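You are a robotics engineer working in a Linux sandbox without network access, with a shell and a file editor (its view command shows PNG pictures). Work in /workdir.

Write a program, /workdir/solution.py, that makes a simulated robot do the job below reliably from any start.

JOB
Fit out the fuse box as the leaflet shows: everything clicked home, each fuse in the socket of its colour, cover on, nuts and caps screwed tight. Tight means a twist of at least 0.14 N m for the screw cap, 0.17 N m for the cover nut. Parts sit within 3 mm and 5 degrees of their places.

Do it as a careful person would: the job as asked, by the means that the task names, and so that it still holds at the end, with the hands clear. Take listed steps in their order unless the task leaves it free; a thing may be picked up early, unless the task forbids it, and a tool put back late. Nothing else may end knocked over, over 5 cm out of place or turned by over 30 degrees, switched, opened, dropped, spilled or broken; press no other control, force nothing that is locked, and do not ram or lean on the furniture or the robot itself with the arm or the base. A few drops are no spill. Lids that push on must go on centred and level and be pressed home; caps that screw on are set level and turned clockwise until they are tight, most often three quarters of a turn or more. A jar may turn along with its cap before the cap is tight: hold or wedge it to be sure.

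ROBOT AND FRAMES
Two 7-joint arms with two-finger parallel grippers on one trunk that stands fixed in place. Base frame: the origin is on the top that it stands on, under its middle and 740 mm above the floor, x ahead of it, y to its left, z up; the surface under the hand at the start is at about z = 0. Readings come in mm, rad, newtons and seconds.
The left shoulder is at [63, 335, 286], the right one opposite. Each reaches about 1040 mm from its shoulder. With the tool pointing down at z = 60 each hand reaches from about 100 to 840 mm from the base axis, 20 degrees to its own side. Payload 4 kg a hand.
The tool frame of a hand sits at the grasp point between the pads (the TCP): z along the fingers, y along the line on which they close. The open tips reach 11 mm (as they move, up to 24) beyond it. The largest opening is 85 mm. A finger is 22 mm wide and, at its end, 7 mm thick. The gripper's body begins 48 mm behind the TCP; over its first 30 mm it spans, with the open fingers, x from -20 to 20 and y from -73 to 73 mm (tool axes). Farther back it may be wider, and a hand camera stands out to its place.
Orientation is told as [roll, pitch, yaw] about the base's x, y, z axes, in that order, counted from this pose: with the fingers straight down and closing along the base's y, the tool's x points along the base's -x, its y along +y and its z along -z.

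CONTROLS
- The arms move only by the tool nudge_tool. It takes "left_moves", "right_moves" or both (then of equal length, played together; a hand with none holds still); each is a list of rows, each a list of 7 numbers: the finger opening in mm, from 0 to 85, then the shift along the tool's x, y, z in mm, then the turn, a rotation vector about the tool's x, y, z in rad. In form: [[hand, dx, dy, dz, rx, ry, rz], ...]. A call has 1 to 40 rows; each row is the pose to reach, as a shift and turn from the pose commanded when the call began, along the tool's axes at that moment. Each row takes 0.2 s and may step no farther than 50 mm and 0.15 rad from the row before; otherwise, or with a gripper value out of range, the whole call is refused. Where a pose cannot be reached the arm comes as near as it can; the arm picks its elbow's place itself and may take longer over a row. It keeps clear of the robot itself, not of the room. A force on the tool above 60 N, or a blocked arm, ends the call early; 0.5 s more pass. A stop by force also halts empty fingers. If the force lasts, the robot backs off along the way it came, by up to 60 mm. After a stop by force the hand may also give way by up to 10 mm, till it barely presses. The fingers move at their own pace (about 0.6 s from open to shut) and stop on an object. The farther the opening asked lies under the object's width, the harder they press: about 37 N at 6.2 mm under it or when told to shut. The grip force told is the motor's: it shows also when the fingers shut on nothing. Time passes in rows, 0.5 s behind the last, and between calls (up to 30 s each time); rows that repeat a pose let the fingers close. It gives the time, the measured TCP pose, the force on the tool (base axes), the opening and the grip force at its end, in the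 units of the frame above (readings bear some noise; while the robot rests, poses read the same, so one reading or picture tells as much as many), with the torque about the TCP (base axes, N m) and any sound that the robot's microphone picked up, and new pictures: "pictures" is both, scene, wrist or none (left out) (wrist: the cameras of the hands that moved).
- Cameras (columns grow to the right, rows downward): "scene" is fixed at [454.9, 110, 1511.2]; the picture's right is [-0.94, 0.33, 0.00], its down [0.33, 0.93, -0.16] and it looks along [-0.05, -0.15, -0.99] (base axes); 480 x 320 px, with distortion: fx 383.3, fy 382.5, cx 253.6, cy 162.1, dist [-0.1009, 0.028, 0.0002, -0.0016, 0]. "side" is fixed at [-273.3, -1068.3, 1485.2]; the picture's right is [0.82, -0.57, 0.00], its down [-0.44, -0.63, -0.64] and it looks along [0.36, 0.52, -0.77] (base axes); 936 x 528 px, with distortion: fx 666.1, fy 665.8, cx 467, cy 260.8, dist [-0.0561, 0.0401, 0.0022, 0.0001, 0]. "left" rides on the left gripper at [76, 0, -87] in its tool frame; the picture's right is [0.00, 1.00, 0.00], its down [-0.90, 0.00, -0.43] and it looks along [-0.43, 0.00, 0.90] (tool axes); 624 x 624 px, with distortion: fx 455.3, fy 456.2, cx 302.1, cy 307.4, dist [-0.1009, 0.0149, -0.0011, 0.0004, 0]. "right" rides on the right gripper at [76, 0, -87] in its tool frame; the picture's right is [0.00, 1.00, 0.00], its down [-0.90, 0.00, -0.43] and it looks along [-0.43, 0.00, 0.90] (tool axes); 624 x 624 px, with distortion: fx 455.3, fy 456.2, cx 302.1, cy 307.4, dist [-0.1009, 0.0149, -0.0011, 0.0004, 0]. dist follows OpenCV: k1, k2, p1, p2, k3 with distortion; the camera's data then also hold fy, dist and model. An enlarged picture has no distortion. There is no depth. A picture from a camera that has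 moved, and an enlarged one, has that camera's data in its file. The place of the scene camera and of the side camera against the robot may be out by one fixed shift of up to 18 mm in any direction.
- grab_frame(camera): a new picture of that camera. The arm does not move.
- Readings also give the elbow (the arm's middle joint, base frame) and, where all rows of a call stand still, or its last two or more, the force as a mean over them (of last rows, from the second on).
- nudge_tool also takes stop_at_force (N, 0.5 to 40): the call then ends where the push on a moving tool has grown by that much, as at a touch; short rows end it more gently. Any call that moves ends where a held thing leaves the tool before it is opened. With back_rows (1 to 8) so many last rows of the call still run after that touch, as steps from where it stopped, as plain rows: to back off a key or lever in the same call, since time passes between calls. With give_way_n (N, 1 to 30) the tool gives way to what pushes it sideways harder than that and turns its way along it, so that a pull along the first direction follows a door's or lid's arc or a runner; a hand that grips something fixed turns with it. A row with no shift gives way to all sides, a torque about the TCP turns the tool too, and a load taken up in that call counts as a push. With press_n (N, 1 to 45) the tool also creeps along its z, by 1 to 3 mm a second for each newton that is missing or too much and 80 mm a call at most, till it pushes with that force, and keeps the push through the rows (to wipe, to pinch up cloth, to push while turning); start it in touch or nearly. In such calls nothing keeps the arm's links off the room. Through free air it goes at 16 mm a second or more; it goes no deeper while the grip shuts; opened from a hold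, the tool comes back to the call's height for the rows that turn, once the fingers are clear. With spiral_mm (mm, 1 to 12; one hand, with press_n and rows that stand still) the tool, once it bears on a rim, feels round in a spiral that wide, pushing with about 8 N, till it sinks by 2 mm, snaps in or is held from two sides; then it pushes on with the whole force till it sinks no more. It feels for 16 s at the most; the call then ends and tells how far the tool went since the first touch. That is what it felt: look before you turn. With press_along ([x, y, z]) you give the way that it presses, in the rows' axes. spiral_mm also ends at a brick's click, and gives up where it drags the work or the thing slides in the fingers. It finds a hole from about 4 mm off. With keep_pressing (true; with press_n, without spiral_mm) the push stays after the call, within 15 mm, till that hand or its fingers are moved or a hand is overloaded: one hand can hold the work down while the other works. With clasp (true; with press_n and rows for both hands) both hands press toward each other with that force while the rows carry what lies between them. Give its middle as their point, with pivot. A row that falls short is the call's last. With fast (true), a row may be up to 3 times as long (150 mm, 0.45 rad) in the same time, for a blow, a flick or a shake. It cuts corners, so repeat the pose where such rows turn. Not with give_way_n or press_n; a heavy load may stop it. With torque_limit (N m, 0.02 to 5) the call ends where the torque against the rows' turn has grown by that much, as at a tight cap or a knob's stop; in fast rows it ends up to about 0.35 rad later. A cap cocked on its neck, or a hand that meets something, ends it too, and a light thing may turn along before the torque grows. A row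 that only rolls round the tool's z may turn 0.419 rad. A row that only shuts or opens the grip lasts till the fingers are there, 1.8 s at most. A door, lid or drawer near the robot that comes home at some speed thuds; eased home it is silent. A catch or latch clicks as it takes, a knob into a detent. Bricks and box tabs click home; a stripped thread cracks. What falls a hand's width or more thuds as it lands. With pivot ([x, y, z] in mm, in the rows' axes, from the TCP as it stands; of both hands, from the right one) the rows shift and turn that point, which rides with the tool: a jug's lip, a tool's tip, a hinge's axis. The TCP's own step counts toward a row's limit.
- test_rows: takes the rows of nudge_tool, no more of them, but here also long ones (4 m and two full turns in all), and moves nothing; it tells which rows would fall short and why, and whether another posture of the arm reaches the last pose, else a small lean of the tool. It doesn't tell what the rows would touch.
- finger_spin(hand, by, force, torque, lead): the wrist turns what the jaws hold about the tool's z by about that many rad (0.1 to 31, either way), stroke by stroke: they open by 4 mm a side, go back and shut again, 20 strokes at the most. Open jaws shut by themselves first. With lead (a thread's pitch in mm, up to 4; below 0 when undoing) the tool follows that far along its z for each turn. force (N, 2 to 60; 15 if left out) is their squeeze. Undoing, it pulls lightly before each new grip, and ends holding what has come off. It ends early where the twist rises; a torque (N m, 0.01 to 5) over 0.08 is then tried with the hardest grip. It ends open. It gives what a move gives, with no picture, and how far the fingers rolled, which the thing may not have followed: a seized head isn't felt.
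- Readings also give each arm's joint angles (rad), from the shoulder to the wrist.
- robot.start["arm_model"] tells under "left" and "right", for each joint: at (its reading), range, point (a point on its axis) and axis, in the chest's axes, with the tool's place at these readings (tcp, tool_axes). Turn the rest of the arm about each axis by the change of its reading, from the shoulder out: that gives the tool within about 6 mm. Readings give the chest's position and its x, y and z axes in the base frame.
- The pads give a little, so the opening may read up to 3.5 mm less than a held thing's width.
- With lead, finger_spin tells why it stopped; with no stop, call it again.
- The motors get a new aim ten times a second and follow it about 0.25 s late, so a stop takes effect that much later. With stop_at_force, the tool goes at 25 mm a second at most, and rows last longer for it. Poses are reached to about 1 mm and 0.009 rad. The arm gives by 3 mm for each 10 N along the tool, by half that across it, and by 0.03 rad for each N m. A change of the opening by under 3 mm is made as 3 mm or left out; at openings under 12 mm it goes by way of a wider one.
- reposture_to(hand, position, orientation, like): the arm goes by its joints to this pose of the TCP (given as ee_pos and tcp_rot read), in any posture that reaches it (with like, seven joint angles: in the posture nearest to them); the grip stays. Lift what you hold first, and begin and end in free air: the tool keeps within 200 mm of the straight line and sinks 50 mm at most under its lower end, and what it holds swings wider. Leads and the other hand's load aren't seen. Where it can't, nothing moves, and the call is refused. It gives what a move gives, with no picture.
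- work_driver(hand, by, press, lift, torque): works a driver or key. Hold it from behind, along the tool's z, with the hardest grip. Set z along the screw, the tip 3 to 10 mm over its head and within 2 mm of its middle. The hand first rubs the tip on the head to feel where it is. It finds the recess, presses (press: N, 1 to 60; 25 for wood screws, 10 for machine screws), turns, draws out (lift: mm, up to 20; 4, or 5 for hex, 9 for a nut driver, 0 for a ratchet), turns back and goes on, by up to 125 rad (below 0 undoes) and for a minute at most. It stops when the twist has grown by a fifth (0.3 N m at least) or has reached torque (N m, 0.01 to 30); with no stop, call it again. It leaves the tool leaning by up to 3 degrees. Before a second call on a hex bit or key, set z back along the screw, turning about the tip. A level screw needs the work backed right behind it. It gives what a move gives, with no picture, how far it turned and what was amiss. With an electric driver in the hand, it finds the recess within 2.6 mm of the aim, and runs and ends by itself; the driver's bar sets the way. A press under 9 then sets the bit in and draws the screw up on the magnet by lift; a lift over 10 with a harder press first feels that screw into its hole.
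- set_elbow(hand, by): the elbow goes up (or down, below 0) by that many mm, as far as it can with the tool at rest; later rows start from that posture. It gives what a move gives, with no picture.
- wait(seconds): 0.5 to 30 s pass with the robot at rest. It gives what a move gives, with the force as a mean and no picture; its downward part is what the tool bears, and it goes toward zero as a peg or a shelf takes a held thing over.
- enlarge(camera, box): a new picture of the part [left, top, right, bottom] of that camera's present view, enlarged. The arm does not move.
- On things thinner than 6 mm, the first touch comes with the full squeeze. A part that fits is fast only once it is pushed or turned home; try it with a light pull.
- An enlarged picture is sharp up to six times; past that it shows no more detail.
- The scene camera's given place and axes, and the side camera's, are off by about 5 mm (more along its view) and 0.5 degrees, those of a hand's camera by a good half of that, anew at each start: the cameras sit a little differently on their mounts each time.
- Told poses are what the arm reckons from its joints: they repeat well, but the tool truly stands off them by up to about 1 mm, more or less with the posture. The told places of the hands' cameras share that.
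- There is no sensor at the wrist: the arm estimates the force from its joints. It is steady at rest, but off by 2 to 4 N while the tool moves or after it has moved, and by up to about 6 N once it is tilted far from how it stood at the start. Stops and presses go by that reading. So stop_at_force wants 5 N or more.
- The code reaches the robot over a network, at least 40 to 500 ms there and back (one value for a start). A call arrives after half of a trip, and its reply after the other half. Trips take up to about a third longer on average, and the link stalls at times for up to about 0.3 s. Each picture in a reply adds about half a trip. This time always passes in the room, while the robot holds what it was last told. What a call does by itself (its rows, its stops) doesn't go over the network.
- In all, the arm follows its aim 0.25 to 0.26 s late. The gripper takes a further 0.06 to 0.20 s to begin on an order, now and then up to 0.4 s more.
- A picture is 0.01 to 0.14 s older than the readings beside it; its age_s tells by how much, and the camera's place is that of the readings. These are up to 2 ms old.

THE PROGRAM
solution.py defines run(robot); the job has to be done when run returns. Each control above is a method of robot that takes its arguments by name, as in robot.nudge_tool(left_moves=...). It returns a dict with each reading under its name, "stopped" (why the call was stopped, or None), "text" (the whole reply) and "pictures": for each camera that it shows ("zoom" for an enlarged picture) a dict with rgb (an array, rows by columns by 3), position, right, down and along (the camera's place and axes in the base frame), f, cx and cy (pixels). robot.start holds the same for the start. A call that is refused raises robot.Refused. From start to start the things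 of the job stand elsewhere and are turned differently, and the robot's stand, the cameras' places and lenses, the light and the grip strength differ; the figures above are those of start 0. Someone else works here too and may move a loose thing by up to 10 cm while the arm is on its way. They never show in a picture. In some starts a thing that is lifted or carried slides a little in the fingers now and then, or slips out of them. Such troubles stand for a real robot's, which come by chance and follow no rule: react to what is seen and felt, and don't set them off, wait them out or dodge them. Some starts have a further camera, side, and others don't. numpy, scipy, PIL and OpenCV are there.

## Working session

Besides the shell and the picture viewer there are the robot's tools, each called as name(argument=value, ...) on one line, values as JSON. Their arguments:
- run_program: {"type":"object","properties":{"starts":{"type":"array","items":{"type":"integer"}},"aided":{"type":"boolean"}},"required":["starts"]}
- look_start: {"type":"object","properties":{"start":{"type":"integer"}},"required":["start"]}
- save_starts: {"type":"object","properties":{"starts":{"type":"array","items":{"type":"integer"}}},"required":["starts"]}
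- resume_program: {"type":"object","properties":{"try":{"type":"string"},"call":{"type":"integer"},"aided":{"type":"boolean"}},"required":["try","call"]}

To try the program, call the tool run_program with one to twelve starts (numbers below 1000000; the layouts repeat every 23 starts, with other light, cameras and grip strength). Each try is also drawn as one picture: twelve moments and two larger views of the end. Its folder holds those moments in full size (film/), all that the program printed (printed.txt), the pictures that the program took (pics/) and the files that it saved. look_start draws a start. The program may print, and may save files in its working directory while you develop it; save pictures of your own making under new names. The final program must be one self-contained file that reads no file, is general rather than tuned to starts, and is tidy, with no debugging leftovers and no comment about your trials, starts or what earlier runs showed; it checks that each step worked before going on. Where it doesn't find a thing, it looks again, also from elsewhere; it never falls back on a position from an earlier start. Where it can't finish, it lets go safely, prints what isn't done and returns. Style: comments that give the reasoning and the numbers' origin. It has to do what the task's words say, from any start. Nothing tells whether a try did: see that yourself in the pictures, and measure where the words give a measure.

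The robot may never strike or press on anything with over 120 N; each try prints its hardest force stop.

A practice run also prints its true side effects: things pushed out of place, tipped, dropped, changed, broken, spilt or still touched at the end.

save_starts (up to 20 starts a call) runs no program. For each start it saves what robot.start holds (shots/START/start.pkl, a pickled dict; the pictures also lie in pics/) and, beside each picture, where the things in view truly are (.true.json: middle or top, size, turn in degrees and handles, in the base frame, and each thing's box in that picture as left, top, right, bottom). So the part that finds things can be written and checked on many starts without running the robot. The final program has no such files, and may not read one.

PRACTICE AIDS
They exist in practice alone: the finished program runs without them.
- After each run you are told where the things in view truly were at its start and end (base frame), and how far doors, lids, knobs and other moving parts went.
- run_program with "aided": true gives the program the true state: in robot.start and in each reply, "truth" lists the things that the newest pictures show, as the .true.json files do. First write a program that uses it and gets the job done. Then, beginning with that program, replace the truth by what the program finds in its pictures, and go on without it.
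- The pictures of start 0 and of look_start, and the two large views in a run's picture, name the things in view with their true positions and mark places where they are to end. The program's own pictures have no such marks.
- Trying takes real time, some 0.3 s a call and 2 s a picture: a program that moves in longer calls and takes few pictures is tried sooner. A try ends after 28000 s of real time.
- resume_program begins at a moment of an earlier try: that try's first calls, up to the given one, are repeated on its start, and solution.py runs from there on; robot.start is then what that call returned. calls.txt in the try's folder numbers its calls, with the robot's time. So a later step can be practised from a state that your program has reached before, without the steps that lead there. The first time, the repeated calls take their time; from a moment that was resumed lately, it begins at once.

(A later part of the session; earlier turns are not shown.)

```bash
cd /workdir; cat src/g_arm.py src/h_plan.py
```

```text
# ------------------------------------------------------------------------------- the arms

class Trouble(Exception):
    """A step did not work as planned; it can be tried again."""


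GIVE = 0.5  # mm that the commanded pose runs ahead for each newton pressed along the tool


class Arm:
    """One arm with its gripper and camera: its commands, and what it last read."""

    def __init__(self, robot, hand):
        self.robot, self.hand = robot, hand
        self.chain, self.camera = Chain(robot.start, hand), Camera()
        self.opening = WIDEST  # as commanded
        self.part = None  # the part in the fingers,
        self.held = None  # its pose in the tool's frame,
        self.held_width = None  # and the opening at which they stopped on it
        self.box = None  # the box's pose as this arm reckons it
        self.clicked = False  # whether a part has been heard to snap home
        self._read(robot.start)
        self.aim = self.T  # rows count from the commanded pose, which readings only come near
        self.adrift = False  # if the commanded pose is only roughly known, as after a push
        self.camera_pose = inverse(self.T) @ camera_pose(robot.start["pictures"][hand])

    def _read(self, reply):
        def reading(name):
            return reply[f"{self.hand}_{name}"]

        self.T = pose(reading("ee_pos"), Rotation.from_euler("xyz", reading("tcp_rot")).as_matrix() @ TOOL_DOWN)
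        self.q, self.width = np.array(reading("joint angles")), reading("opening")
        self.force = np.array(reading("force"))
        self.stopped = reply.get("stopped")
        self.clicked |= "snap" in str(reply.get("heard"))

    def _check(self, reply):
        """Read a move's reply, and notice if the part has left the fingers."""
        self._read(reply)
        if self.part is None:
            return
        if abs(self.width - self.held_width) > 3 or "left the tool" in (self.stopped or ""):
            part, self.part = self.part, None
            part.doubted = True
            self.lose_aim()
            raise Trouble(f"the {part.kind} slipped out of the fingers")
        self.part.T = self.T @ self.held

    def carried(self):
        """The hand and its load, as balls in the tool's frame."""
        balls = hand_balls(self.width)
        return balls if self.part is None else np.vstack([balls, balls_at(self.held, self.part.kind.balls)])

    def balls(self):
        return np.hstack(self.chain.balls(self.q[None], self.carried()))[0]

    def go(self, q):
        """Move by the joints to a posture."""
        if self.part and q[5] * self.q[5] < 0:
            # With a load the robot only takes its wrist through the straight in a short move.
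            straight = self.q + (q - self.q) * self.q[5] / (self.q[5] - q[5])
            for bend in np.sign([self.q[5], q[5]]) * WRIST_BEND:
                self._reposture(np.r_[straight[:5], bend, straight[6]])
        self._reposture(q)

    def _reposture(self, q):
        T = self.chain.tool(q)
        angles = Rotation.from_matrix(T[:3, :3] @ TOOL_DOWN).as_euler("xyz")
        reply = self.robot.reposture_to(hand=self.hand, position=T[:3, 3].tolist(),
                                        orientation=angles.tolist(), like=q.tolist())
        self.adrift = False
        self._check(reply)
        self._arrive(T)

    def move(self, T, opening=None, step=30, touch=None):
        """Move the tool straight to the pose T, by step mm a row.  With touch, stop where it
        meets that force, and tell whether it did."""
        way = inverse(self.aim) @ T
        way = np.r_[way[:3, 3], Rotation.from_matrix(way[:3, :3]).as_rotvec()]
        count = int(min(40, max(length(way[:3]) / step, length(way[3:]) / 0.1) + 1))
        self._nudge(np.linspace(way / count, way, count), opening, **{"stop_at_force": touch} if touch else {})
        # A soft touch may hold the tool back without stopping the call.
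        if touch and ("force on the tool changed" in self.stopped if self.stopped else length((self.T - T)[:3, 3]) > 3):
            self.lose_aim()
            return True
        adrift = self.adrift and length(way[:3]) < 20  # a short move may have ended still in touch
        self._arrive(T)
        self.adrift = adrift
        return False

    def _arrive(self, T):
        # Neither a pose out of reach nor a mild bump stops a call, so the readings have to tell.
        slack = 6 if self.adrift else 1
        if self.stopped or length((self.T - T)[:3, 3]) > 3 * slack or angle_between(self.T, T) > 0.04 * slack:
            self.lose_aim()
            raise Trouble(f"the {self.hand} hand fell short of its aim ({self.stopped})")
        self.aim, self.adrift = self.T if self.adrift else T, False

    def lose_aim(self):
        """Reckon the commanded pose anew: it lies as far beyond the measured one as the arm
        has given.  The next long move will show it exactly."""
        push = -self.force @ self.T[:3, 2]
        self.aim, self.adrift = self.T @ pose(GIVE * push * (push > 8) * UP), True

    def _nudge(self, rows, opening=None, **options):
        self.opening = self.opening if opening is None else opening
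        moves = [[float(self.opening), *row] for row in rows.tolist()]
        self._check(self.robot.nudge_tool(**{self.hand + "_moves": moves}, **options))

    def press(self, force, seconds=1.0, **options):
        """Push along the tool with a force."""
        self._nudge(np.zeros((round(seconds / 0.2), 6)), press_n=force, **options)
        self.lose_aim()

    def fingers(self, opening):
        self._nudge(np.zeros((1, 6)), opening)
        if self.stopped:
            self.lose_aim()

    def reach_for(self, part, grip):
        """Go straight to a grip on a part, gently, and shut the fingers."""
        T = part.T @ grip.T
        if self.move(T, step=15, touch=8) and length((self.T - T)[:3, 3]) > 1.5:
            part.doubted = True
            raise Trouble(f"the fingers met something on their way to the {part.kind}")
        self.held = inverse(grip.T)
        self.grasp(part, grip.width)

    def grasp(self, part, width):
        self.fingers(0)
        # The pads' give takes up to 3.5 mm off the reading.
        if not -4 < self.width - width < 2:
            part.doubted = True
            raise Trouble(f"the fingers shut to {self.width} mm on a {part.kind} of {width} mm")
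        # Shutting on it has brought the part to the middle between the pads and in line with them.
        self.part, self.held_width = part, self.width

    def release(self, opening):
        self.part = None
        self.fingers(opening)

    def spin(self, angle, torque, lead):
        """Screw what is between the fingers in or out by an angle at most, and end with them open.
        Returns the angle rolled and whether the torque was reached."""
        self.part = None
        reply = self.robot.finger_spin(hand=self.hand, by=angle, force=15, torque=torque,
                                       lead=lead if angle > 0 else -lead)
        self._read(reply)
        self.opening = self.width
        self.lose_aim()
        log("   spin", {k: v for k, v in reply.items() if not k.startswith(("left_", "right_", "chest", "text", "pict", "truth"))})  # dev
        return abs(reply["fingers rolled"]), "rose to the torque" in (self.stopped or "")

    def picture(self, rest_of_robot=None):
        """A new picture, with the hand masked out; or the whole robot, if its other balls are given."""
        picture = self.robot.grab_frame(camera=self.hand)["pictures"][self.hand]
        # The camera's told place lies up to 2 mm off that of the tool that carries it, in a
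        # direction that doesn't turn with the hand.  It is the tool's place that counts.
        picture = {**picture, "position": placed(self.T, self.camera_pose[:3, 3])}
        links = self.chain.balls(self.q[None], hand_balls(self.width))
        in_front = links[3][0] if rest_of_robot is None else np.vstack([rest_of_robot, *np.hstack(links)])
        return View(picture, self.camera, in_front)


# ------------------------------------------------------------------------------ planning

# Out of the way: the arm stands nearly straight up over its own foot.
PARKED = np.array([0, -0.05, 0, 0.55, 0, 0.6, 0])
FOLDED = np.array([0, 0, 0, 1.4, 0, 1.7, 0])  # the hand hangs 470 mm high, 320 mm from the foot
ARM_MARGIN = [0, 0, 0, 10]  # the robot stops short when one arm comes about this near to the other
BACK = 110.0  # a part this far ahead of its grip is in the middle of the hand camera's picture
LIFT = 110.0  # lifted this far, a part passes over the tallest things (96 mm)
HAND_CHANGE = 12.0  # seconds that it takes to park one arm and bring out the other
ONE_MORE_PICK = 35.0  # seconds, with an allowance for what may go wrong in it

# Places on the bench, 20 mm apart, as far as the arms reach.
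CELLS = np.array(list(itertools.product(range(-260, 861, 20), range(-1060, 861, 20), [0])), float)


# What a visit is for.  RESCUE is to take a part from a tight place, with next to no margins.
TAKE, RESCUE, LEAVE, FIT = range(4)


class Visit:
    """How an arm comes to a part that stands at a pose, to take it or to leave it there.

    free and laden are the tool's ways out from there, with open fingers and with the part;
    q, q_free and q_laden are the postures there and at their outer ends.
    """

    def __init__(self, arm, grip, at, purpose, opening, lifts):
        self.arm, self.grip, self.at, self.purpose, self.opening = arm, grip, at, purpose, opening
        self.T = at @ grip.T
        back = self.T @ pose((0, 0, -BACK))
        self.free = [back] if back[2, 3] > 125 else [back, raised(back, 150 - back[2, 3])]
        self.laden = [raised(self.T, LIFT)] if lifts else self.free
        self.q = self.q_free = self.q_laden = None
        self.cost = None


def lean_cost(tools):
    """Leaning costs room and sureness; like all costs here it is reckoned in seconds."""
    return 8 * np.arccos(-tools[..., 2, 2].clip(-1, 1)) ** 2


class Planner:
    """Knows what stands where, and finds grips, postures and routes that keep clear of it."""

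    def __init__(self, arms):
        self.arms, self.in_use = arms, None
        self.box, self.furniture, self.parts = None, UNKNOWN_ROOM, []
        self.chance = np.random.default_rng(0)
        # The rest of the robot while an arm works: the mast and the other arm, parked.
        self.spheres = {self.other(arm): np.vstack(
            [MAST, np.hstack(arm.chain.balls(PARKED[None], hand_balls(WIDEST)))[0] + ARM_MARGIN]) for arm in arms}
        self.shunned = []  # arms with postures that have been tried without success

    def things(self, but=None):
        """The things whose places are known."""
        return self.furniture + [part for part in self.parts if part is not but and not part.doubted]

    def other(self, arm):
        return self.arms[arm is self.arms[0]]

    def on_bench(self, points, margin=0):
        x, y, _ = placed(inverse(self.box), points).T
        return ((x > BENCH_X[0] + margin) & (x < BENCH_X[1] - margin)
                & (y > BENCH_Y[0] + margin) & (y < BENCH_Y[1] - margin))

    @staticmethod
    def link_gap(links, things, spheres, wander=0):
        """How far the arm's links keep from things, and its hand from the arm, if the elbow
        may be so many mm out of its place."""
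        column, upper_arm, forearm, hand = links
        thicker = np.outer(np.r_[np.linspace(0, wander, 10), np.linspace(wander, 0, 8)], [0, 0, 0, 1])
        return np.minimum(gap(np.hstack([upper_arm, forearm]) + thicker, things, spheres),
                          gap_between(hand, np.hstack([column, upper_arm[:, :6]])) - 10)

    def room_at(self, arm, q, spheres):
        """For postures q, the clearance of the whole arm and its load: from the known things
        in one row, and from the clutter in another."""
        links, things = arm.chain.balls(q, arm.carried()), self.things(but=arm.part)
        return np.array([np.minimum(gap(links[3], things + [BENCH_TOP], spheres), self.link_gap(links, things, spheres)),
                         gap(links[3], [CLUTTER], MAST)])

    def posture(self, arm, T, coming_from):
        """The handiest posture for a pose in free air, or None."""
        postures, awkward = arm.chain.postures(T)
        for i in np.argsort(awkward + travel_time(coming_from, postures))[:6]:
            q = arm.chain.follow(postures[i], T[None])
            if q is not None and self.room_at(arm, q, self.spheres[arm]).min() > 20:
                return q[0]
        return None

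    def route(self, arm, goal, refused):
        """Postures by which the arm gets to the goal posture, the first not among refused; or None.

        reposture_to moves all joints evenly, and wants the tool within 200 mm of the straight
        line and at most 50 mm under its lower end.  This is a search for the quickest such
        legs, through raised and random postures, each leg checked when it comes up.
        """
        chain, spheres = arm.chain, np.vstack([MAST, self.other(arm).balls() + ARM_MARGIN])

        def passable(a, b):
            q = np.linspace(a, b, int(np.abs(b - a).max() / 0.03) + 3)
            tcp = chain.tool(q)[:, :3, 3]
            way = unit(tcp[-1] - tcp[0] + 1e-6)
            nearest = tcp[0] + np.outer(np.clip((tcp - tcp[0]) @ way, 0, length(tcp[-1] - tcp[0])), way)
            if length(tcp - nearest).max() > 170 or tcp[:, 2].min() < min(tcp[0, 2], tcp[-1, 2]) - 30:
                return False
            room = self.room_at(arm, q, spheres)
            # Near an end that has less than 15 mm of room, that has to do.
            needed = np.min([np.full(room.shape, 15.0)]
                            + [room[:, [i]] - 3 + 0.1 * length(tcp - tcp[i]) for i, end in ((0, a), (-1, b))
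                               if end is arm.q or end is goal], 0)
            return (room > needed).all()

        ends = np.array([arm.q, goal])
        lifted = [chain.follow(q, raised(chain.tool(q), np.array([height]))) for q in ends for height in (70, 160, 280)]
        near = np.vstack([ends, *(q for q in lifted if q is not None)])
        # Joint 1 swings the arm round at one height.  Joints 2, 4 and 6 draw it in, folded or
        # straight up, so that it can swing round freely.
        swung = [near + [swing, 0, 0, 0, 0, 0, 0] for swing in (-0.5, 0.5)]
        line = np.linspace(*ends, 5)
        folded, straight = (np.where(np.arange(7) % 2, np.copysign(q, line), line) for q in (FOLDED, PARKED))
        between = np.vstack([(line + folded) / 2, (folded + straight) / 2])
        vias = np.vstack([line[1:-1], near[2:], *swung, folded, straight, between,
                          np.repeat(between, 4, 0) + self.chance.normal(0, 0.3, (40, 7)),
                          np.repeat(ends, 15, 0) + self.chance.normal(0, 0.2, (30, 7))])
        vias = vias[(chain.margin(vias) > 0.1) & (np.abs(vias[:, 5]) > WRIST_BEND)
                    & (self.room_at(arm, vias, spheres).min(0) > 20)]
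        stops, reached = [arm.q, goal, *vias], set()
        # A load is carried low, so that it comes to no harm if it falls.
        tolls = 0.01 * chain.tool(np.array(stops))[:, 2, 3] * (arm.part is not None)
        queue = [(0.0, 0.0, [0])]
        while queue:
            _, time, path = heapq.heappop(queue)
            here = stops[path[-1]]
            if path[-1] in reached or len(path) > 1 and not passable(stops[path[-2]], here):
                continue
            if len(path) == 2 and any(np.array_equal(here, q) for q in refused):
                continue
            if here is goal:
                return [stops[i] for i in path[1:]]
            reached.add(path[-1])
            for i, q in enumerate(stops):
                if i not in reached:
                    then = time + travel_time(here, q) + tolls[i]
                    heapq.heappush(queue, (then + (q is not goal) * travel_time(q, goal), then, path + [i]))
        return None

    def visit(self, arm, part, grip, poses, coming_from, purpose, tolls=0):
        """The best visit to the part in this grip, standing at one of poses; or None.
        Its cost takes in the pose's toll, and the way from a posture if one is given."""
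        tools, tolls = poses @ grip.T, tolls + np.zeros(len(poses))
        taking, bold = purpose in (TAKE, RESCUE), purpose == RESCUE
        # The hand leans by 60 degrees at most, and its fingers close within 17 (or 40) of the level.
        usable = (tools[:, 2, 2] < -0.48) & (np.abs(tools[:, 2, 1]) < (0.65 if bold else 0.3)) & (tolls < np.inf)
        poses, tools, tolls = poses[usable], tools[usable], tolls[usable]
        if len(poses) == 0:
            return None
        things, spheres = self.things(but=part), self.spheres[arm]

        def room(balls, offsets):
            if purpose == FIT:  # there the tips are meant to come close to the part's seat
                balls = balls[balls[:, 3] > 4]
            return gap(balls_at(offsets, balls), things, spheres, 10.0).min(0)

        steps = np.array([0, 8, 18, 30, 45, 65, 85, BACK])
        backing = tools @ pose(np.outer(-steps, UP))[:, None]
        shut = hand_balls(grip.width, padding=3)
        lifts = room(shut, raised(tools, steps[:, None] * LIFT / BACK)) > 1.5
        # 8 mm a side round the part if there is room, else 4, or if need be 1.5.
        openings = np.minimum(grip.width + np.array([16, 8, 3] if bold else [16, 8]), WIDEST)
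        rooms = np.minimum([room(hand_balls(o, padding=3), backing) for o in openings], room(shut, tools[None]))
        rooms *= gap(balls_at(tools, shut), [BENCH_TOP], MAST) > 0.3
        cramped = 1.5 * np.maximum(8 - rooms, 0) + 10 * np.maximum(1.5 - rooms, 0) + [[0], [2], [10]][:len(openings)]
        cramped[rooms <= (0.2 if bold else 1.5)] = np.inf
        costs = tolls + lean_cost(tools) + cramped.min(0) + 4 * ~lifts + grip.doubt
        if taking:
            # The camera has to see the whole part, and judges its place badly from the side.
            corners = part.shape.centre + 0.6 * CUBE * part.shape.bounds
            lines = np.linspace(placed(inverse(grip.T), corners), arm.camera_pose[:3, 3] - BACK * UP, 12)
            costs += 15 * (room(np.c_[lines.reshape(-1, 3), np.full(96, 4)], tools[None]) <= 0)
            steep = -(tools @ arm.camera_pose)[:, 2, 2]
            costs += np.where(steep > 0.5, 15 * np.maximum(0.7 - steep, 0), np.inf)

        options = []
        for i in np.flatnonzero(costs < np.inf):
            postures, awkward = arm.chain.postures(tools[i])
            total = costs[i] + awkward
            if coming_from is not None:
                flips = (not taking) & (postures[:, 5] * coming_from[5] < 0)
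                total += travel_time(coming_from, postures) + 6 * flips
            for shunning, q in self.shunned:
                total += 15 * (shunning is arm) * (np.abs(postures - q).max(1) < 0.5)
            options += [(total[j], i, postures[j]) for j in np.argsort(total)[:3]]
        best = None
        for cost, i, q in sorted(options, key=lambda option: option[0])[:16]:
            if best and best.cost <= cost:
                break
            visit = Visit(arm, grip, poses[i], purpose, openings[cramped[:, i].argmin()], lifts[i])
            q = arm.chain.follow(q, np.array([visit.T, visit.free[0], visit.free[-1], visit.laden[-1]]))
            if q is None or (q[:, 5] * np.sign(q[0, 5])).min() < WRIST_BEND:
                continue
            # In straight moves the elbow is the robot's to place.
            link_room = self.link_gap(arm.chain.balls(q, shut), things, spheres, wander=12).min()
            visit.q, _, visit.q_free, visit.q_laden = q
            visit.cost = cost + 0.7 * max(20 - link_room, 0)
            if link_room > 5 and not (best and best.cost <= visit.cost):
                best = visit
        return best

    def free_spots(self, part, near):
        """Places on the bench with room for a part and the fingers, each with its cost for
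        being cramped or out of the way; the handiest first."""
        cells = CELLS[self.on_bench(CELLS, 90)]
        feet = np.array([[*arm.chain.shoulder[:2], 10, 100] for arm in self.arms])
        radius = length(part.shape.bounds[:2])
        room = gap(np.c_[cells + 5 * UP, np.full(len(cells), radius)][:, None],
                   self.things(but=part), np.vstack([MAST, feet]), 90.0)
        # An arm moves most freely at about 450 mm from its foot.
        ease = np.min([np.abs(length(cells[:, :2] - foot[:2]) - 450) for foot in feet], 0)
        costs = (length(cells - part.centre) + length(cells - near) + 3 * ease) / 150 + (90 - room) / 8
        spots = []
        for i in np.argsort(costs):
            if room[i] > 25 and len(spots) < 25 and all(length(cells[i] - spot) > 80 for spot, _ in spots):
                spots.append((cells[i], costs[i]))
        return spots

    def plan(self, part, goal):
        """The next pick and place for a part, and whether that takes it to its goal; or None.

        A part goes into the box upright, held from straight above.  If it can't be taken like
        that where it is, it is first stood on a free spot; and if it can't be taken for that
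        either, it is laid down another way round.  So it is home after up to two more moves."""
        kind, spots = part.kind, self.free_spots(part, goal[:3, 3])
        deep = [grip for grip in kind.grips if not grip.doubt]
        stands = [(pose(spot, turn(2, circle(12))) @ rest, toll) for rest in kind.rests for spot, toll in spots]

        def leave(arm, grip, moves, coming_from=None, least=np.inf):
            """The best visit that leaves the part so many moves from home, their cost included."""
            if moves == 0:
                return self.visit(arm, part, grip, kind.equivalents(goal), coming_from, FIT) if grip.fits else None
            best, later = None, min(remaining(a, g, moves - 1) for a in self.arms for g in deep)
            for i, (poses, toll) in enumerate(stands[:len(spots)] if moves == 1 else stands):
                visit = (toll + later + lean_cost(poses[0] @ grip.T) < least
                         and self.visit(arm, part, grip, poses, coming_from, LEAVE))
                if visit and toll + later + visit.cost < least:
                    after = np.min([onward(a, i, moves - 1) + HAND_CHANGE * (a is not arm) for a in self.arms], 0)
                    visit = self.visit(arm, part, grip, poses, coming_from, LEAVE, toll + after)
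                    if visit and visit.cost < least:
                        best, least = visit, visit.cost
            return best

        @functools.cache
        def remaining(arm, grip, moves):
            visit = leave(arm, grip, moves)
            return visit.cost if visit else np.inf

        @functools.cache
        def onward(arm, stand, moves):
            """What it costs for an arm to go on from each of a stand's poses."""
            poses = stands[stand][0]
            costs = np.full(1 if kind.is_round and abs(poses[0, 2, 2]) > 0.9 else len(poses), np.inf)
            for grip in sorted(deep, key=lambda grip: remaining(arm, grip, moves)):
                for i in np.flatnonzero(costs > remaining(arm, grip, moves) + 3):
                    pick = self.visit(arm, part, grip, kind.equivalents(poses[i]), None, TAKE)
                    if pick:
                        costs[i] = min(costs[i], pick.cost + remaining(arm, grip, moves))
            return np.resize(costs, len(poses))

        def cost(pick):
            return pick.cost + HAND_CHANGE * (pick.arm is not self.in_use)

        best, least = None, np.inf
        for purpose, grips in ((TAKE, deep), (RESCUE, kind.grips)):
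            picks = [self.visit(arm, part, grip, kind.equivalents(part.T), arm.q, purpose)
                     for arm in self.arms for grip in grips]
            for moves, pick in itertools.product(range(3), sorted(filter(None, picks), key=cost)[:24]):
                before = cost(pick) + moves * ONE_MORE_PICK
                # A spot's toll and the pick there come to 10 s at the least.
                place = before + 10 * moves < least and leave(pick.arm, pick.grip, moves, pick.q_laden, least - before)
                if place and before + place.cost < least:
                    best, least = (pick, place, moves == 0), before + place.cost
            if best:
                break
        return best
```

```bash
cd /workdir; head -c 20000 src/i_job.py
```

```text
# -------------------------------------------------------------------------------- the job

LOOKING_DOWN = np.diag([1.0, -1.0, -1.0])  # a camera's axes
SURVEY_HEIGHT = 530.0  # from here a picture spans 700 mm and the smallest part 18 pixels
ATTEMPTS = 12  # picks for one part, counting those that stand it up


class Job(Planner):
    def __init__(self, robot):
        super().__init__([Arm(robot, hand) for hand in HANDS])
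        self.robot = robot
        self.lookouts = [lookout for arm in self.arms for lookout in self.lookouts_of(arm)]
        self.socket_colours = None
        self.visiting = None  # the visit under way
        self.last_overview = None  # an arm, its postures, and pictures of the box as last known

    # .................................................................... getting about

    def travel(self, arm, goal):
        if arm is not self.in_use:
            self.park()
            self.in_use = arm
        refused = []
        for _ in range(5):
            route = self.route(arm, goal, refused)
            if route is None:
                if arm.T[2, 3] < 300:  # from higher up there are more ways
                    arm.move(raised(arm.aim, 50))
                continue
            try:
                for q in route:
                    arm.go(q)
                return
            except self.robot.Refused as refusal:
                log("   refused:", refusal)  # dev
                refused.append(q)
        raise Trouble(f"the {arm.hand} arm finds no clear way")

    def park(self):
        arm = self.in_use
        if arm and np.abs(arm.q - PARKED)[:6].max() > 0.05:
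            self.travel(arm, np.r_[PARKED[:6], arm.q[6].clip(-2, 2)])
        self.in_use = None

    def picture(self, arm):
        return arm.picture(np.vstack([MAST, self.other(arm).balls()]))

    def look_from(self, arm, q):
        self.travel(arm, q)
        if arm.opening < WIDEST:
            arm.fingers(WIDEST)
        return self.picture(arm)

    # .................................................................. finding things

    def lookouts_of(self, arm):
        """Poses from which the arm's camera looks straight down, each with a rough posture
        and the cells that the robot doesn't hide from there."""
        for azimuth, radius, roll in itertools.product(circle(12), (170, 330, 500), circle(6)):
            eye = arm.chain.shoulder * [1, 1, 0] + turn(2, azimuth) @ [radius, 0, SURVEY_HEIGHT]
            camera = pose(eye, turn(2, azimuth + roll) @ LOOKING_DOWN)
            T = camera @ inverse(arm.camera_pose)
            postures, awkward = arm.chain.postures(T)
            if len(postures) and awkward.min() < 5:
                q = postures[awkward.argmin()]
                local = placed(inverse(camera), CELLS)
                shown = (np.abs(local[:, :2]) < 0.58 * local[:, 2:]).all(1)  # the picture less its rim
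                balls = np.vstack([self.spheres[arm], *np.hstack(arm.chain.balls(q[None], hand_balls(WIDEST)))])
                shown[shown] = in_sight(eye, CELLS[shown], balls + [0, 0, 0, 4])
                yield arm, T, q, shown

    def tour(self, odds, count):
        """Pictures from on high, each from where the most is to be gained for the time.
        odds tells for each cell how likely the thing sought is there."""
        lookouts = list(self.lookouts)
        while count and lookouts:
            known = [] if self.box is None else self.things()
            odds = odds * (gap(np.c_[CELLS + 3 * UP, 0 * odds][:, None], known, MAST) > 0)
            worth = [odds[shown].sum() / (4 + travel_time(arm.q, q) + HAND_CHANGE * (arm is not self.in_use))
                     for arm, _, q, shown in lookouts]
            arm, T, _, shown = lookouts.pop(np.argmax(worth))
            q = self.posture(arm, T, arm.q)
            if q is None:
                continue
            try:
                view = self.look_from(arm, q)
            except Trouble:
                continue
            yield view
            count -= 1
            # Bare wood settles a cell.  Anything else that no known thing explains calls for
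            # another look, though less so each time.
            index, inside = view.lookup(view.project(CELLS))
            open_ = inside & (view.heed(known and self.things()).hidden_under[index] == 0)
            bare = cv2.erode(view.wood.astype(np.uint8), np.ones((11, 11), np.uint8))[index] > 0
            odds = odds * np.select([open_ & bare, open_, shown], [0.003, 0.7, 0.6], 1)

    def missing(self):
        found = [part.kind for part in self.parts if not part.doubted]
        return [kind for kind in KINDS if found.count(kind) < kind.count]

    def notice(self, view, least=GOOD):
        """Bring the list of loose parts up to date with a picture."""
        loose = [part for part in self.parts if not part.installed]
        for part in loose:
            if not part.doubted and view.shows_bare(part): log("   bare", part.kind, part.centre.round())  # dev
            part.doubted |= view.shows_bare(part)
        # A half-hidden part may have been taken for a smaller one of its colour, so all that
        # have the colour of a missing kind are matched anew, and the larger match prevails.
        colours, pale = {kind.colour for kind in self.missing()}, {YELLOW, TAN, WHITE}
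        colours |= pale if colours & pale else set()
        known = [t for t in self.things() if t not in loose or t.kind.colour not in colours]
        kinds = [kind for kind in KINDS if kind.colour in colours]
        for part in find_parts(view.heed(known), kinds, self.on_bench, least):
            self.admit(part)

    def admit(self, part):
        """Add a match to the list of parts.  Of those at one place, the one stays that best
        explains the pictures in which either was seen."""
        rivals = [p for p in self.parts if p.overlaps(part) and (p.kind is part.kind or not p.installed)]
        others = [thing for thing in self.things() if thing not in rivals]
        sure = [p for p in rivals if not p.doubted]
        if any(p.installed for p in rivals):
            return
        if sure:
            views = [view.heed(others) for p in (*sure, part) for view in p.views[-2:]]
            part = best_match(views, [*sure, part], 0)[0] or part
        self.parts = [p for p in self.parts if p not in rivals] + [part]
        if not any(p.kind is part.kind and abs(p.T[2, 2] - part.T[2, 2]) < .3 for p in sure): log("   found", part.kind, part.centre.round(), "up %.1f quality %.2f" % (part.T[2, 2], part.quality), [p.kind.name for p in rivals])  # dev
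        missing = self.missing()
        self.parts = [p for p in self.parts if not p.doubted or p.kind in missing]

    def search(self, enough, count):
        """Look round the bench till enough() holds: first where parts were lost, within the
        100 mm that someone may have moved them, and then outward from the box."""
        odds = np.exp(-(length(CELLS - self.box[:3, 3]) / 550) ** 4)
        for part in self.parts:
            if part.doubted:
                odds = odds + 300 * np.exp(-(length((CELLS - part.centre)[:, :2]) / 120) ** 2)
        for i, view in enumerate(self.tour(odds * self.on_bench(CELLS), 0 if enough() else count)):
            # After a whole round, poorer matches have to do; the close look will sort them out.
            self.notice(view, GOOD if i < 9 else 0.35)
            if enough():
                break

    def overview(self, arm):
        """Two pictures of the whole box: the arm, its postures and the pictures."""
        # The camera leans to either side along the rows of parts, so that it sees between them,
        # and has the box 45 mm off its axis, away from the fingers.
        pairs = [[self.box @ pose(40 * UP, turn(1, lean) @ turn(2, roll) @ LOOKING_DOWN) @ pose((0, 45, -400))
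                  @ inverse(arm.camera_pose) for lean in (-side, side)] for roll in circle(12) for side in (-0.25, 0.25)]
        for pair in sorted(pairs, key=lambda pair: angle_between(pair[0], arm.T)):
            first = self.posture(arm, pair[0], arm.q)
            second = first if first is None else self.posture(arm, pair[1], first)
            if second is not None and travel_time(first, second) < 5:
                with contextlib.suppress(Trouble):
                    return arm, (first, second), [self.look_from(arm, q) for q in (first, second)]
        raise Trouble(f"the {arm.hand} hand gets no view of the box")

    def look_in_box(self, least):
        """Look for lost parts in and round the box, by what has changed since it was last seen."""
        arm, postures, earlier = self.last_overview
        views = [self.look_from(arm, q) for q in postures]
        for view in views:
            self.notice(view)
        for kind in {part.kind for part in self.parts if part.doubted}:
            part = find_fallen(views, earlier, kind, self.things())
            log("   fallen", kind, part and (placed(inverse(self.box), part.centre).round(1), part.T[:3, 2], "quality %.2f" % part.quality))  # dev
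            if part and part.quality > least:
                self.admit(part)

    def calibrate(self, arm):
        """Learn how the camera truly sits on the hand, and where the box is.

        The box lies level on the bench, and has to come out at one place whichever way the
        hand is turned over it.  Returns the pictures."""
        postures = {roll: self.posture(arm, pose(self.box[:3, 3] + 340 * UP, turn(2, roll) @ LOOKING_DOWN)
                                       @ inverse(arm.camera_pose), arm.q) for roll in circle(12)}
        rolls = [roll for roll, q in postures.items() if q is not None and abs(q[6]) < 2.4]
        views, sightings = [], []
        while rolls and len(views) < 3:
            roll = rolls.pop(np.argmin([travel_time(arm.q, postures[roll]) for roll in rolls]))
            try:
                view = self.look_from(arm, postures[roll])
            except Trouble:
                continue
            T, support = fit_edges([view], BOX, self.box, LOOSE * [1, 1, 1, 0.1, 0.1, 0.1], 18)
            log("   box", round(np.degrees(roll)), (T @ inverse(self.box))[:3, :3].round(4)[[2, 0, 1], [1, 2, 0]], T[:3, 3].round(1), "support %.2f" % support)  # dev
            if support > GOOD:
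                views.append(view)
                sightings.append(inverse(view.T) @ T)
                rolls = [other for other in rolls if np.cos(other - roll) < 0.1]  # a quarter turn away
        if len(views) < 2:
            raise Trouble(f"the {arm.hand} hand's camera doesn't make out the box")

        def unpack(x):
            return pose(x[:3], Rotation.from_rotvec(x[3:6]).as_matrix()), self.box @ pose([*x[6:8], 0], turn(2, x[8]))

        def misfit(x):
            mount, box = unpack(x)
            errors = np.array([inverse(box) @ view.told @ mount @ seen for view, seen in zip(views, sightings)])
            # An arm's told pose is good to about 0.5 mm and 2 mrad, its camera's to 4 mm and 6 mrad.
            return np.r_[errors[:, :3, 3].ravel() / 0.5, Rotation.from_matrix(errors[:, :3, :3]).as_rotvec().ravel() / 0.002,
                         x[:3] / 4, x[3:6] / 0.006]

        fit = least_squares(misfit, np.zeros(9), x_scale="jac")
        arm.camera.mount, arm.box = unpack(fit.x)
        log("   mount", fit.x[:3].round(2), (fit.x[3:6] * 1000).round(1), "box", arm.box[:3, 3].round(1), fit.x[8].round(4), "misfit", fit.fun.round(1))  # dev
        return views

    def get_to_know(self):
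        """Find the box, calibrate both cameras on it, read its labels and find the parts."""
        # The arms start side by side, and the one nearer to the middle may block the other.
        waiting = sorted(self.arms, key=lambda arm: -abs(arm.T[1, 3]))
        for self.in_use in waiting * 2:
            with contextlib.suppress(Trouble):
                self.park()
        for view in self.tour(np.exp(-(length(CELLS - [320, 0, 0]) / 200) ** 2), 8):
            box = find_box(view)
            if box is not None:
                break
        else:
            raise Trouble("the fuse box can't be found")
        self.box = pose(box[:3, 3] * [1, 1, 0], turn(2, np.arctan2(box[1, 0], box[0, 0])))
        self.furniture, views = furniture(self.box), []
        for arm in (self.in_use, self.other(self.in_use)):
            views += self.calibrate(arm)
            self.box, self.furniture = arm.box, furniture(arm.box)
        self.socket_colours = read_labels(views, self.box)
        self.last_overview = self.overview(self.in_use)
        for view in views + self.last_overview[2]:
            self.notice(view)
        self.search(lambda: not self.missing(), 16)

    # .................................................................. taking a part

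    def choose(self, kind):
        """A loose part of this kind, the nearest to the box; searched for if there is none."""
        def loose():
            return [p for p in self.parts if p.kind is kind and not p.doubted and not p.installed]

        def none_lost():
            return not any(p.doubted for p in self.parts)

        # A lost part of any kind may be in the way, so it is looked for at once.
        if not none_lost():
            self.look_in_box(GOOD)
        self.search(none_lost, 3)
        if not loose():
            self.look_in_box(0.2)
        self.search(loose, 14)
        if not loose():
            raise Trouble(f"no {kind} is to be found")
        return min(loose(), key=lambda p: length(p.centre - self.box[:3, 3]))

    def look_closely(self, arm, part):
        # The robot's outline is drawn generously, and would blot out a part that stands by its foot.
        views = [view.heed(self.things(but=part)) for view in (*part.views[-3:], arm.picture())]
        seen = find_again(views, part)
        log("   close look", seen and ((seen.centre - part.centre).round(1), "up %.1f quality %.2f" % (seen.T[2, 2], seen.quality), len(views), "" if seen.flat else "FREE"))  # dev
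        if seen is None or seen.quality < 0.35:
            part.doubted = True
            self.notice(self.picture(arm))
            raise Trouble(f"the {part.kind} isn't where it was")
        part.T, part.views, part.flat = seen.T, views, seen.flat

    def come_to(self, part, goal):
        """Plan, and bring the hand to look at the part; again if what it sees upsets the plan."""
        for _ in range(4):
            plan = self.plan(part, goal)
            if plan is None:
                part.doubted = True  # it or its neighbours may have been misjudged
                raise Trouble(f"the {part.kind} can't be gripped where it is")
            pick, place, final = plan
            arm, self.visiting = pick.arm, pick
            log("  plan", arm.hand, "final" if final else place.at[:3, 3].round(), "lean %.0f %.0f" % tuple(np.degrees(np.arccos(-v.T[2, 2].clip(-1, 1))) for v in (pick, place)), "opening", pick.opening, "RESCUE %s" % pick.grip.doubt if pick.purpose == RESCUE else "", "cost %.1f %.1f" % (pick.cost, place.cost))  # dev
            self.travel(arm, pick.q_free)
            if len(pick.free) > 1 or arm.opening < WIDEST:
                arm.move(pick.free[0], WIDEST)
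            self.look_closely(arm, part)
            poses = np.array([T for T in part.kind.equivalents(part.T) if angle_between(T, pick.at) < 0.2])
            pick = len(poses) and self.visit(arm, part, pick.grip, poses, arm.q, pick.purpose)
            if pick and length((pick.free[0] - arm.T)[:3, 3]) < 25:
                return pick, place, final
        raise Trouble(f"the {part.kind} looks different from each side")

    def take(self, part, pick):
        arm, grip = pick.arm, pick.grip
        # A last look with the tips 8 mm short of the part, in case it has just been moved.
        depth = tip_reach(grip.width) - placed(inverse(grip.T), part.shape.skin)[:, 2].min() + 8
        arm.move(pick.T @ pose((0, 0, -depth)), pick.opening)
        view, skin = arm.picture().heed(self.things(but=part)), placed(pick.at, part.shape.skin)
        part.T = pick.at
        log("   shown %.2f of %.2f" % (view.unhidden(skin, view.known).mean(), view.open_to(skin).mean()))  # dev
        if view.unhidden(skin, view.known).sum() > 0.5 * view.open_to(skin).sum():
            part.T, support = fit_edges([view], part.shape, pick.at, ON_BENCH * [0.1, 0.1, 1, 1, 1, 0.1], 12)
            log("   last look", (part.T - pick.at)[:3, 3].round(1), "%.3f" % angle_between(part.T, pick.at), "support %.2f" % support)  # dev
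            # A part in its place shows over a third of its edges, bare wood next to none.
            if support < 0.2 or length((part.T - pick.at)[:3, 3]) > 4:
                part.doubted = True
                raise Trouble(f"the {part.kind} has been moved")
        arm.reach_for(part, grip)
        part.views, part.flat = [], True
        for way in pick.laden:
            arm.move(way)

    # .................................................................. leaving a part

    def withdraw(self, place, T):
        """Open the fingers and take the hand back from the pose T along its own axis."""
        arm = place.arm
        if arm.part:
            arm.release(place.opening)
        arm.move(T @ pose((0, 0, -BACK)))
        for way in place.free[1:]:
            arm.move(way)

    def put_down(self, place):
        arm, part = place.arm, place.arm.part
        self.travel(arm, place.q_laden)
        for way in place.laden[-2::-1]:
            arm.move(way)
        # It may have slid in the fingers by half a pad's length, so the bench is felt for.
        arm.move(raised(place.T, 20))
        arm.move(raised(place.T, -6), step=3, touch=6)
        part.T = place.at
        self.withdraw(place, arm.T)

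    def line_up(self, arm):
        """Measure the held part and the box in one picture, so that the arm's and the camera's
        errors drop out of the difference.  Corrects arm.held and returns the box's pose."""
        part, view, axes = arm.part, self.picture(arm), arm.T[:3, :3]
        expected = arm.T @ arm.held

        def fit(slide, depth, swing):
            T, support = fit_edges([view], part.shape, raised(expected, -slide),
                                   np.array([1.5, 1, depth, 0.001, swing, 0.005]), 12, axes)
            return support - swing, T

        # Between the pads a part can slide down and swing about y.  One picture is weak on both,
        # so it has to fit clearly better swung, and to have slid by over 1.5 mm.
        support, part.T = max((fit(slide, 2, swing) for slide in range(-4, 13, 4) for swing in (0.001, 0.12)),
                              key=lambda match: match[0])
        log("   held", (axes.T @ (part.centre - placed(expected, part.shape.centre))).round(2), (axes.T @ Rotation.from_matrix(part.T[:3, :3] @ expected[:3, :3].T).as_rotvec() * 57.3).round(1), "support %.2f" % support)  # dev
        if abs((part.T - expected)[2, 3]) < 1.5 and angle_between(part.T, expected) < 0.06:
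            support, part.T = fit(0, 0.02, 0.001)
            log("   tight", (axes.T @ (part.centre - placed(expected, part.shape.centre))).round(2), "support %.2f" % support)  # dev
        arm.held = inverse(arm.T) @ part.T
        if part.kind is COVER_KIND:  # it hides the box
            return arm.box
        box, support = fit_edges([view.heed(self.parts)], BOX, arm.box,
                                 np.array([1.5, 1.5, 0.45, 0.001, 0.001, 0.003]), 10)
        log("   box", (inverse(arm.box) @ box)[:3, 3].round(2), "support %.2f" % support)  # dev
        return box if support > 0.3 else arm.box

    def put_in(self, place):
        """Bring the held part to its place in the box and press or screw it home."""
        arm, part = place.arm, place.arm.part
        kind, goal = part.kind, inverse(self.box) @ place.at
        self.travel(arm, place.q_laden)
        for _ in range(3):
            arm.move(raised(arm.box @ goal @ inverse(arm.held), kind.hover - kind.seat))
  
```

```bash
cd /workdir; tail -c +20001 src/i_job.py; cat tmp/dev.py
```

```text
          seat = self.line_up(arm) @ goal
            if self.push_in(arm, kind, seat @ inverse(arm.held)):
                break
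            arm.move(raised(arm.T, 0.5))  # takes the load off before it moves aside
        else:
            raise Trouble(f"the {kind} doesn't go in")
        if kind.pitch and not SKIP_SCREWING:
            self.screw_tight(arm, part, place.grip)
        if kind.crown and not arm.clicked:
            self.press_crown(place, seat)
        part.T, part.installed = arm.box @ goal, True
        self.withdraw(place, arm.T)
        self.confirm(place, part)

    def push_in(self, arm, kind, home):
        """Lower the held part and push; tells whether it has entered its hole or thread.
        home is the tool's pose with the part seated."""
        def foot():
            return kind.seat + arm.T[2, 3] - home[2, 3]

        arm.clicked = False
        # The arm strays by up to 1 mm on its way down, which is made up for just over the rim.
        for height, step in ((kind.entered + 7, 6), (kind.seat - 5, 3)):
            arm.move(raised(home, foot() - kind.seat) @ inverse(arm.T) @ arm.aim)
            if arm.move(raised(arm.aim, height - foot()), step=step, touch=6):
                break
        log("   touch %.1f" % foot(), (arm.T - home)[:2, 3].round(1), "grip", arm.held_width, arm.clicked)  # dev
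        if foot() > kind.entered:
            arm.press(kind.push, spiral_mm=3)
            log("   spiral %.1f" % foot(), (arm.T - home)[:2, 3].round(1), (arm.stopped or "")[30:70], arm.clicked)  # dev
        if foot() < kind.entered and not arm.clicked:
            arm.press(kind.push)
            log("   pressed %.1f" % foot(), (arm.T - home)[:2, 3].round(1), arm.force, arm.clicked)  # dev
        if kind.pitch and foot() < kind.seat + 2:
            raise Trouble(f"the {kind} slides over its thread; it may be upside down")
        return foot() < kind.entered or arm.clicked

    def press_crown(self, place, seat):
        """Press a part that hasn't clicked with the shut fingertips.  They can push harder
        than the pads hold by friction, and leave the part free to straighten itself."""
        arm, part = place.arm, place.arm.part
        kind = part.kind
        home = pose(placed(seat, kind.crown) + tip_reach(0) * UP, arm.T[:3, :3])
        arm.release(place.opening)
        part.doubted = True
        arm.move(raised(arm.T, home[2, 3] + 25 - arm.T[2, 3]))
        arm.move(raised(home, 25), 0)
        arm.fingers(0)
        arm.move(raised(home, -5), step=3, touch=6)
        log("   crown touched %.1f" % (arm.T[2, 3] - home[2, 3]))  # dev
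        arm.press(42, seconds=2)  # a push fit takes 30 N at most
        log("   crown pressed %.1f" % (arm.T[2, 3] - home[2, 3]), arm.force, arm.clicked)  # dev
        if not arm.clicked and arm.T[2, 3] - home[2, 3] > (kind.entered - kind.seat) / 2:
            arm.move(raised(home, 25))
            raise Trouble(f"the {kind} doesn't click home")
        part.doubted = False

    def screw_tight(self, arm, part, grip):
        kind, rolled, tight = part.kind, 0, False
        thread = 2 * np.pi * (kind.entered - kind.seat) / kind.pitch  # rad from its start to the seat, at most
        for _ in range(6):
            angle, tight = arm.spin(30, kind.torque, kind.pitch)
            rolled += angle
            log("   rolled %.1f of %.1f" % (rolled, thread))  # dev
            if arm.stopped or rolled > thread + 4 * np.pi:
                break
        # If it is tight much sooner it has gone on askew; then, or if it turns freely, it comes off again.
        if tight and rolled > 0.6 * thread:
            return
        for _ in range(6):
            arm.spin(-30, 2 * kind.torque, kind.pitch)
            if arm.stopped:
                break
        arm.grasp(part, grip.width)
        raise Trouble(f"the {kind} doesn't tighten as it should")

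    def confirm(self, place, part):
        """Check from above that a part has stayed where the hand left it."""
        arm = place.arm
        overview = self.overview(arm)
        views = [view.heed(self.things(but=part)) for view in overview[2]]
        T, support = fit_edges(views, part.shape, part.T, LEVEL * [0.3, 0.3, 1, 1, 1, 1], 6)
        purity = max(colour_match(view, part.shape, T)[1] for view in views)
        log("   check", (inverse(part.T) @ T)[:3, 3].round(1), "%.3f support %.2f" % (angle_between(T, part.T), support), ["%.2f" % colour_match(v, part.shape, T)[1] for v in views])  # dev
        # A part in its place comes out over 0.45 and 0.6.  Glare can spoil that, so in doubt
        # the fingers feel for it, 3 mm higher than they held it.
        if support < 0.4 or purity < 0.5 or FEEL:
            self.travel(arm, place.q_free)
            arm.fingers(place.opening)
            arm.reach_for(part, Grip(raised(place.grip.T, 3), place.grip.width))
            log("   felt", arm.width)  # dev
            self.withdraw(place, arm.T)
        self.last_overview = overview

    # ....................................................................... the steps

    def recover(self):
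        """After trouble: leave a held part on the bench, and get the hand up into free air."""
        arm = self.in_use
        if arm is None:
            return
        if arm.part is None and arm.opening == 0:
            arm.fingers(min(arm.width + 10, WIDEST))
        # With a part it goes straight up, without one back the way it came; failing that, the other way.
        for up in (arm.part is not None, arm.part is None):
            if arm.T[2, 3] < 130:
                with contextlib.suppress(Trouble):
                    arm.move(raised(arm.T, 90) if up else arm.T @ pose((0, 0, -90)))
        if arm.part:
            part, grip = arm.part, Grip(inverse(arm.held), arm.held_width)
            for rest, (spot, _) in itertools.product(part.kind.rests, self.free_spots(part, part.centre)):
                place = self.visit(arm, part, grip, pose(spot, turn(2, circle(24))) @ rest, arm.q, LEAVE)
                if place:
                    self.shunned.append((arm, place.q))
                    return self.put_down(place)
            raise Trouble(f"there is no room to put the {part.kind} down")

    def stand_clear(self):
        """End with empty hands, out of the way."""
        arm = self.in_use
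        with contextlib.suppress(Trouble, self.robot.Refused):
            self.recover()
        with contextlib.suppress(Trouble, self.robot.Refused):
            if arm and arm.part:  # no free spot was reached, so it is set down where it is
                arm.move(raised(arm.T, -arm.T[2, 3]), step=5, touch=6)
                arm.release(min(arm.width + 10, WIDEST))
                self.recover()
            self.park()

    def fit(self, kind, goal):
        """Get a part of this kind home at the goal pose; tells whether that worked."""
        self.shunned = []
        for _ in range(ATTEMPTS):
            part = self.visiting = None
            try:
                if self.in_use and self.in_use.part:
                    self.recover()
                part = self.choose(kind)
                pick, place, final = self.come_to(part, goal)
                self.take(part, pick)
                self.visiting = place
                if final:
                    self.put_in(place)
                else:
                    self.put_down(place)
            except (Trouble, self.robot.Refused) as trouble:
                print(f"{kind}: {trouble}")
                try:
                    self.recover()
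                except (Trouble, self.robot.Refused) as more:
                    print(f"{kind}: {more}")
            if part:
                part.installed &= not part.doubted
                if part.installed:
                    return True
            if self.visiting:  # so as not to go round in circles
                self.shunned.append((self.visiting.arm, self.visiting.q))
        return False

    def steps(self):
        """The leaflet's steps in their order: kinds of part with their places in the box."""
        places = ([(GROMMET_KIND, at) for at in GROMMET_AT]
                  + [(EARTH_BAR, (POCKET_X, RAIL_Y)), (NEUTRAL_BAR, (-POCKET_X, RAIL_Y))]
                  + [(kind, ((i - 1.5) * SLOT_PITCH, RAIL_Y)) for i, kind in enumerate(MODULES)]
                  + [(FUSES[colour], at) for colour, at in zip(self.socket_colours, SOCKET_AT)]
                  + [(COVER_KIND, (0, 0))]
                  + [(NUT_KIND, at) for at in STUD_AT] + [(CAP_KIND, at) for at in SOCKET_AT])
        return [(kind, self.box @ pose((*at, kind.seat))) for kind, at in places]


def run(robot):
    job = Job(robot)
    try:
        job.get_to_know()
        steps = job.steps()
        while steps and job.fit(*steps[0]):
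            steps.pop(0)
        if steps:
            print("Not done:", ", ".join(kind.name for kind, _ in steps))
    except (Trouble, robot.Refused) as trouble:
        print("Nothing done:", trouble)
    finally:
        job.stand_clear()


# ---- dev ----
import pickle as _pk, time as _tm, traceback as _tb
np.set_printoptions(precision=2, suppress=True, linewidth=200, legacy='1.25')
_S = dict(t=0.0, n=0, t0=_tm.time())
import builtins as _bi
def log(*a):
    _bi.print('%4d %6.1f' % (_S['n'], _S['t']), *a, file=_S.get('f'), flush=True)
def print(*a):
    log('PRINT', *a)
    if 'f' in _S and str(a[0]).startswith(('END', 'Trace', 'Not done')): _bi.print(_S['n'], *[str(x)[-300:] for x in a])
class Recorder:
    def __init__(s, robot):
        s.r = robot; s.start = robot.start; s.Refused = robot.Refused; _S['f'] = open('log.txt', 'w'); s.f = open('record.pkl', 'wb'); s.keep('start', {}, robot.start)
    def keep(s, name, k, reply):
        if isinstance(reply, dict):
            reply = dict(reply); reply['pictures'] = {c: {**p, 'rgb': cv2.imencode('.png', p['rgb'])[1]} for c, p in (reply.get('pictures') or {}).items()}
        _pk.dump((name, k, reply), s.f); s.f.flush()
    def __getattr__(s, name):
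        def call(**k):
            _S['n'] += 1
            if _tm.time() - _S['t0'] > LIMIT: raise RuntimeError('time limit')
            try: reply = getattr(s.r, name)(**k)
            except s.r.Refused as e:
                s.keep(name, k, str(e)); raise
            s.keep(name, k, reply); _S['t'] = reply.get('time_s', _S['t'])
            odd = reply.get('stopped') and 'as much as was asked' not in reply['stopped']
            if odd or 'thud' in str(reply.get('heard')) or 'crack' in str(reply.get('heard')): log('   !!', name, reply.get('stopped'), reply.get('heard'))
            return reply
        return call
_run, _fit = run, Job.fit
def _fit2(job, kind, goal):
    log('STEP', kind, 'real %.0f cpu %.0f MB %d' % (_tm.time() - _S['t0'], _tm.process_time(), __import__('resource').getrusage(0).ru_maxrss / 1024))
    if not any(p.installed for p in job.parts) and type(job.robot).__name__ == 'Recorder':
        _pk.dump((job.box, [(p.kind.name, p.T, p.quality) for p in job.parts], job.socket_colours), open('layout.pkl', 'wb'))
        log('SURVEY', len(job.parts), 'missing', [k.name for k in job.missing()], 'colours', job.socket_colours, 'least q %.2f' % min(p.quality for p in job.parts))
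    if SURVEY_ONLY: return False
    _S['dropped'] = False; _S['step'] = _S.get('step', 0) + 1
    if _S['step'] > STEPS: return False
    ok = _fit(job, kind, goal)
    if not ok: log('FAILED', kind); _S.setdefault('failed', []).append(kind.name)
    return ok or GO_ON and len(_S['failed']) < 4
Job.fit = _fit2
_put_in = Job.put_in
def _put_in2(job, place):
    if _S.get('drop') and not _S['dropped']: _S['dropped'] = _S['rng'].random() > DROP_SHARE
    if _S.get('drop') and not _S['dropped']:
        _S['dropped'] = True; arm = place.arm; part = arm.part; rng = _S['rng']
        job.travel(arm, place.q_laden)
        at = placed(inverse(job.box), place.at[:3, 3]); to = np.clip(at + rng.normal(0, 35, 3), [-110, -90, 0], [110, 90, 0])
        shift = job.box[:3, :3] @ ((to - at) * [1, 1, 0]) * (.4 if part.kind is COVER_KIND else 1)
        arm.move(pose(shift + UP * rng.uniform(0, 25)) @ arm.aim)
        log('DROP', part.kind, placed(inverse(job.box), part.centre).round())
        arm.release(min(arm.width + 12, WIDEST)); part.doubted = True
        raise Trouble('dropped on purpose')
    return _put_in(job, place)
Job.put_in = _put_in2
_spin = Arm.spin
def _spin2(arm, angle, torque, lead):
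    if _S.get('odd') and angle > 0 and lead not in _S.setdefault('cocked', []):
        _S['cocked'].append(lead); log('COCKED'); a, _ = _spin(arm, 8, torque, lead); arm.stopped = 'pretend'; return a, True
    return _spin(arm, angle, torque, lead)
Arm.spin = _spin2
def run(robot):
    global FEEL
    _S.update(t=0.0, n=0, t0=_tm.time()); key = int(abs(robot.start['left_ee_pos'][0]) * 10 + abs(robot.start['right_ee_pos'][1]) * 1000)
    _S.update(drop=key in DROP, rng=np.random.default_rng(key + int(_tm.time())))
    if key in ODD:
        _S['odd'] = FEEL = True
        for k in KINDS:
            if k.crown: k.push = 3
    try: _run(Recorder(robot) if type(robot).__name__ not in ('Fake', 'Replay') else robot)
    except Exception: print(_tb.format_exc())
    print('END sim %.0f' % _S['t'], 'real %.0f' % (_tm.time() - _S['t0']), _S.get('failed', ''))
FEEL = SKIP_SCREWING = SURVEY_ONLY = GO_ON = False; DROP = []; ODD = []; DROP_SHARE = 1; STEPS = 99; LIMIT = 20000
```

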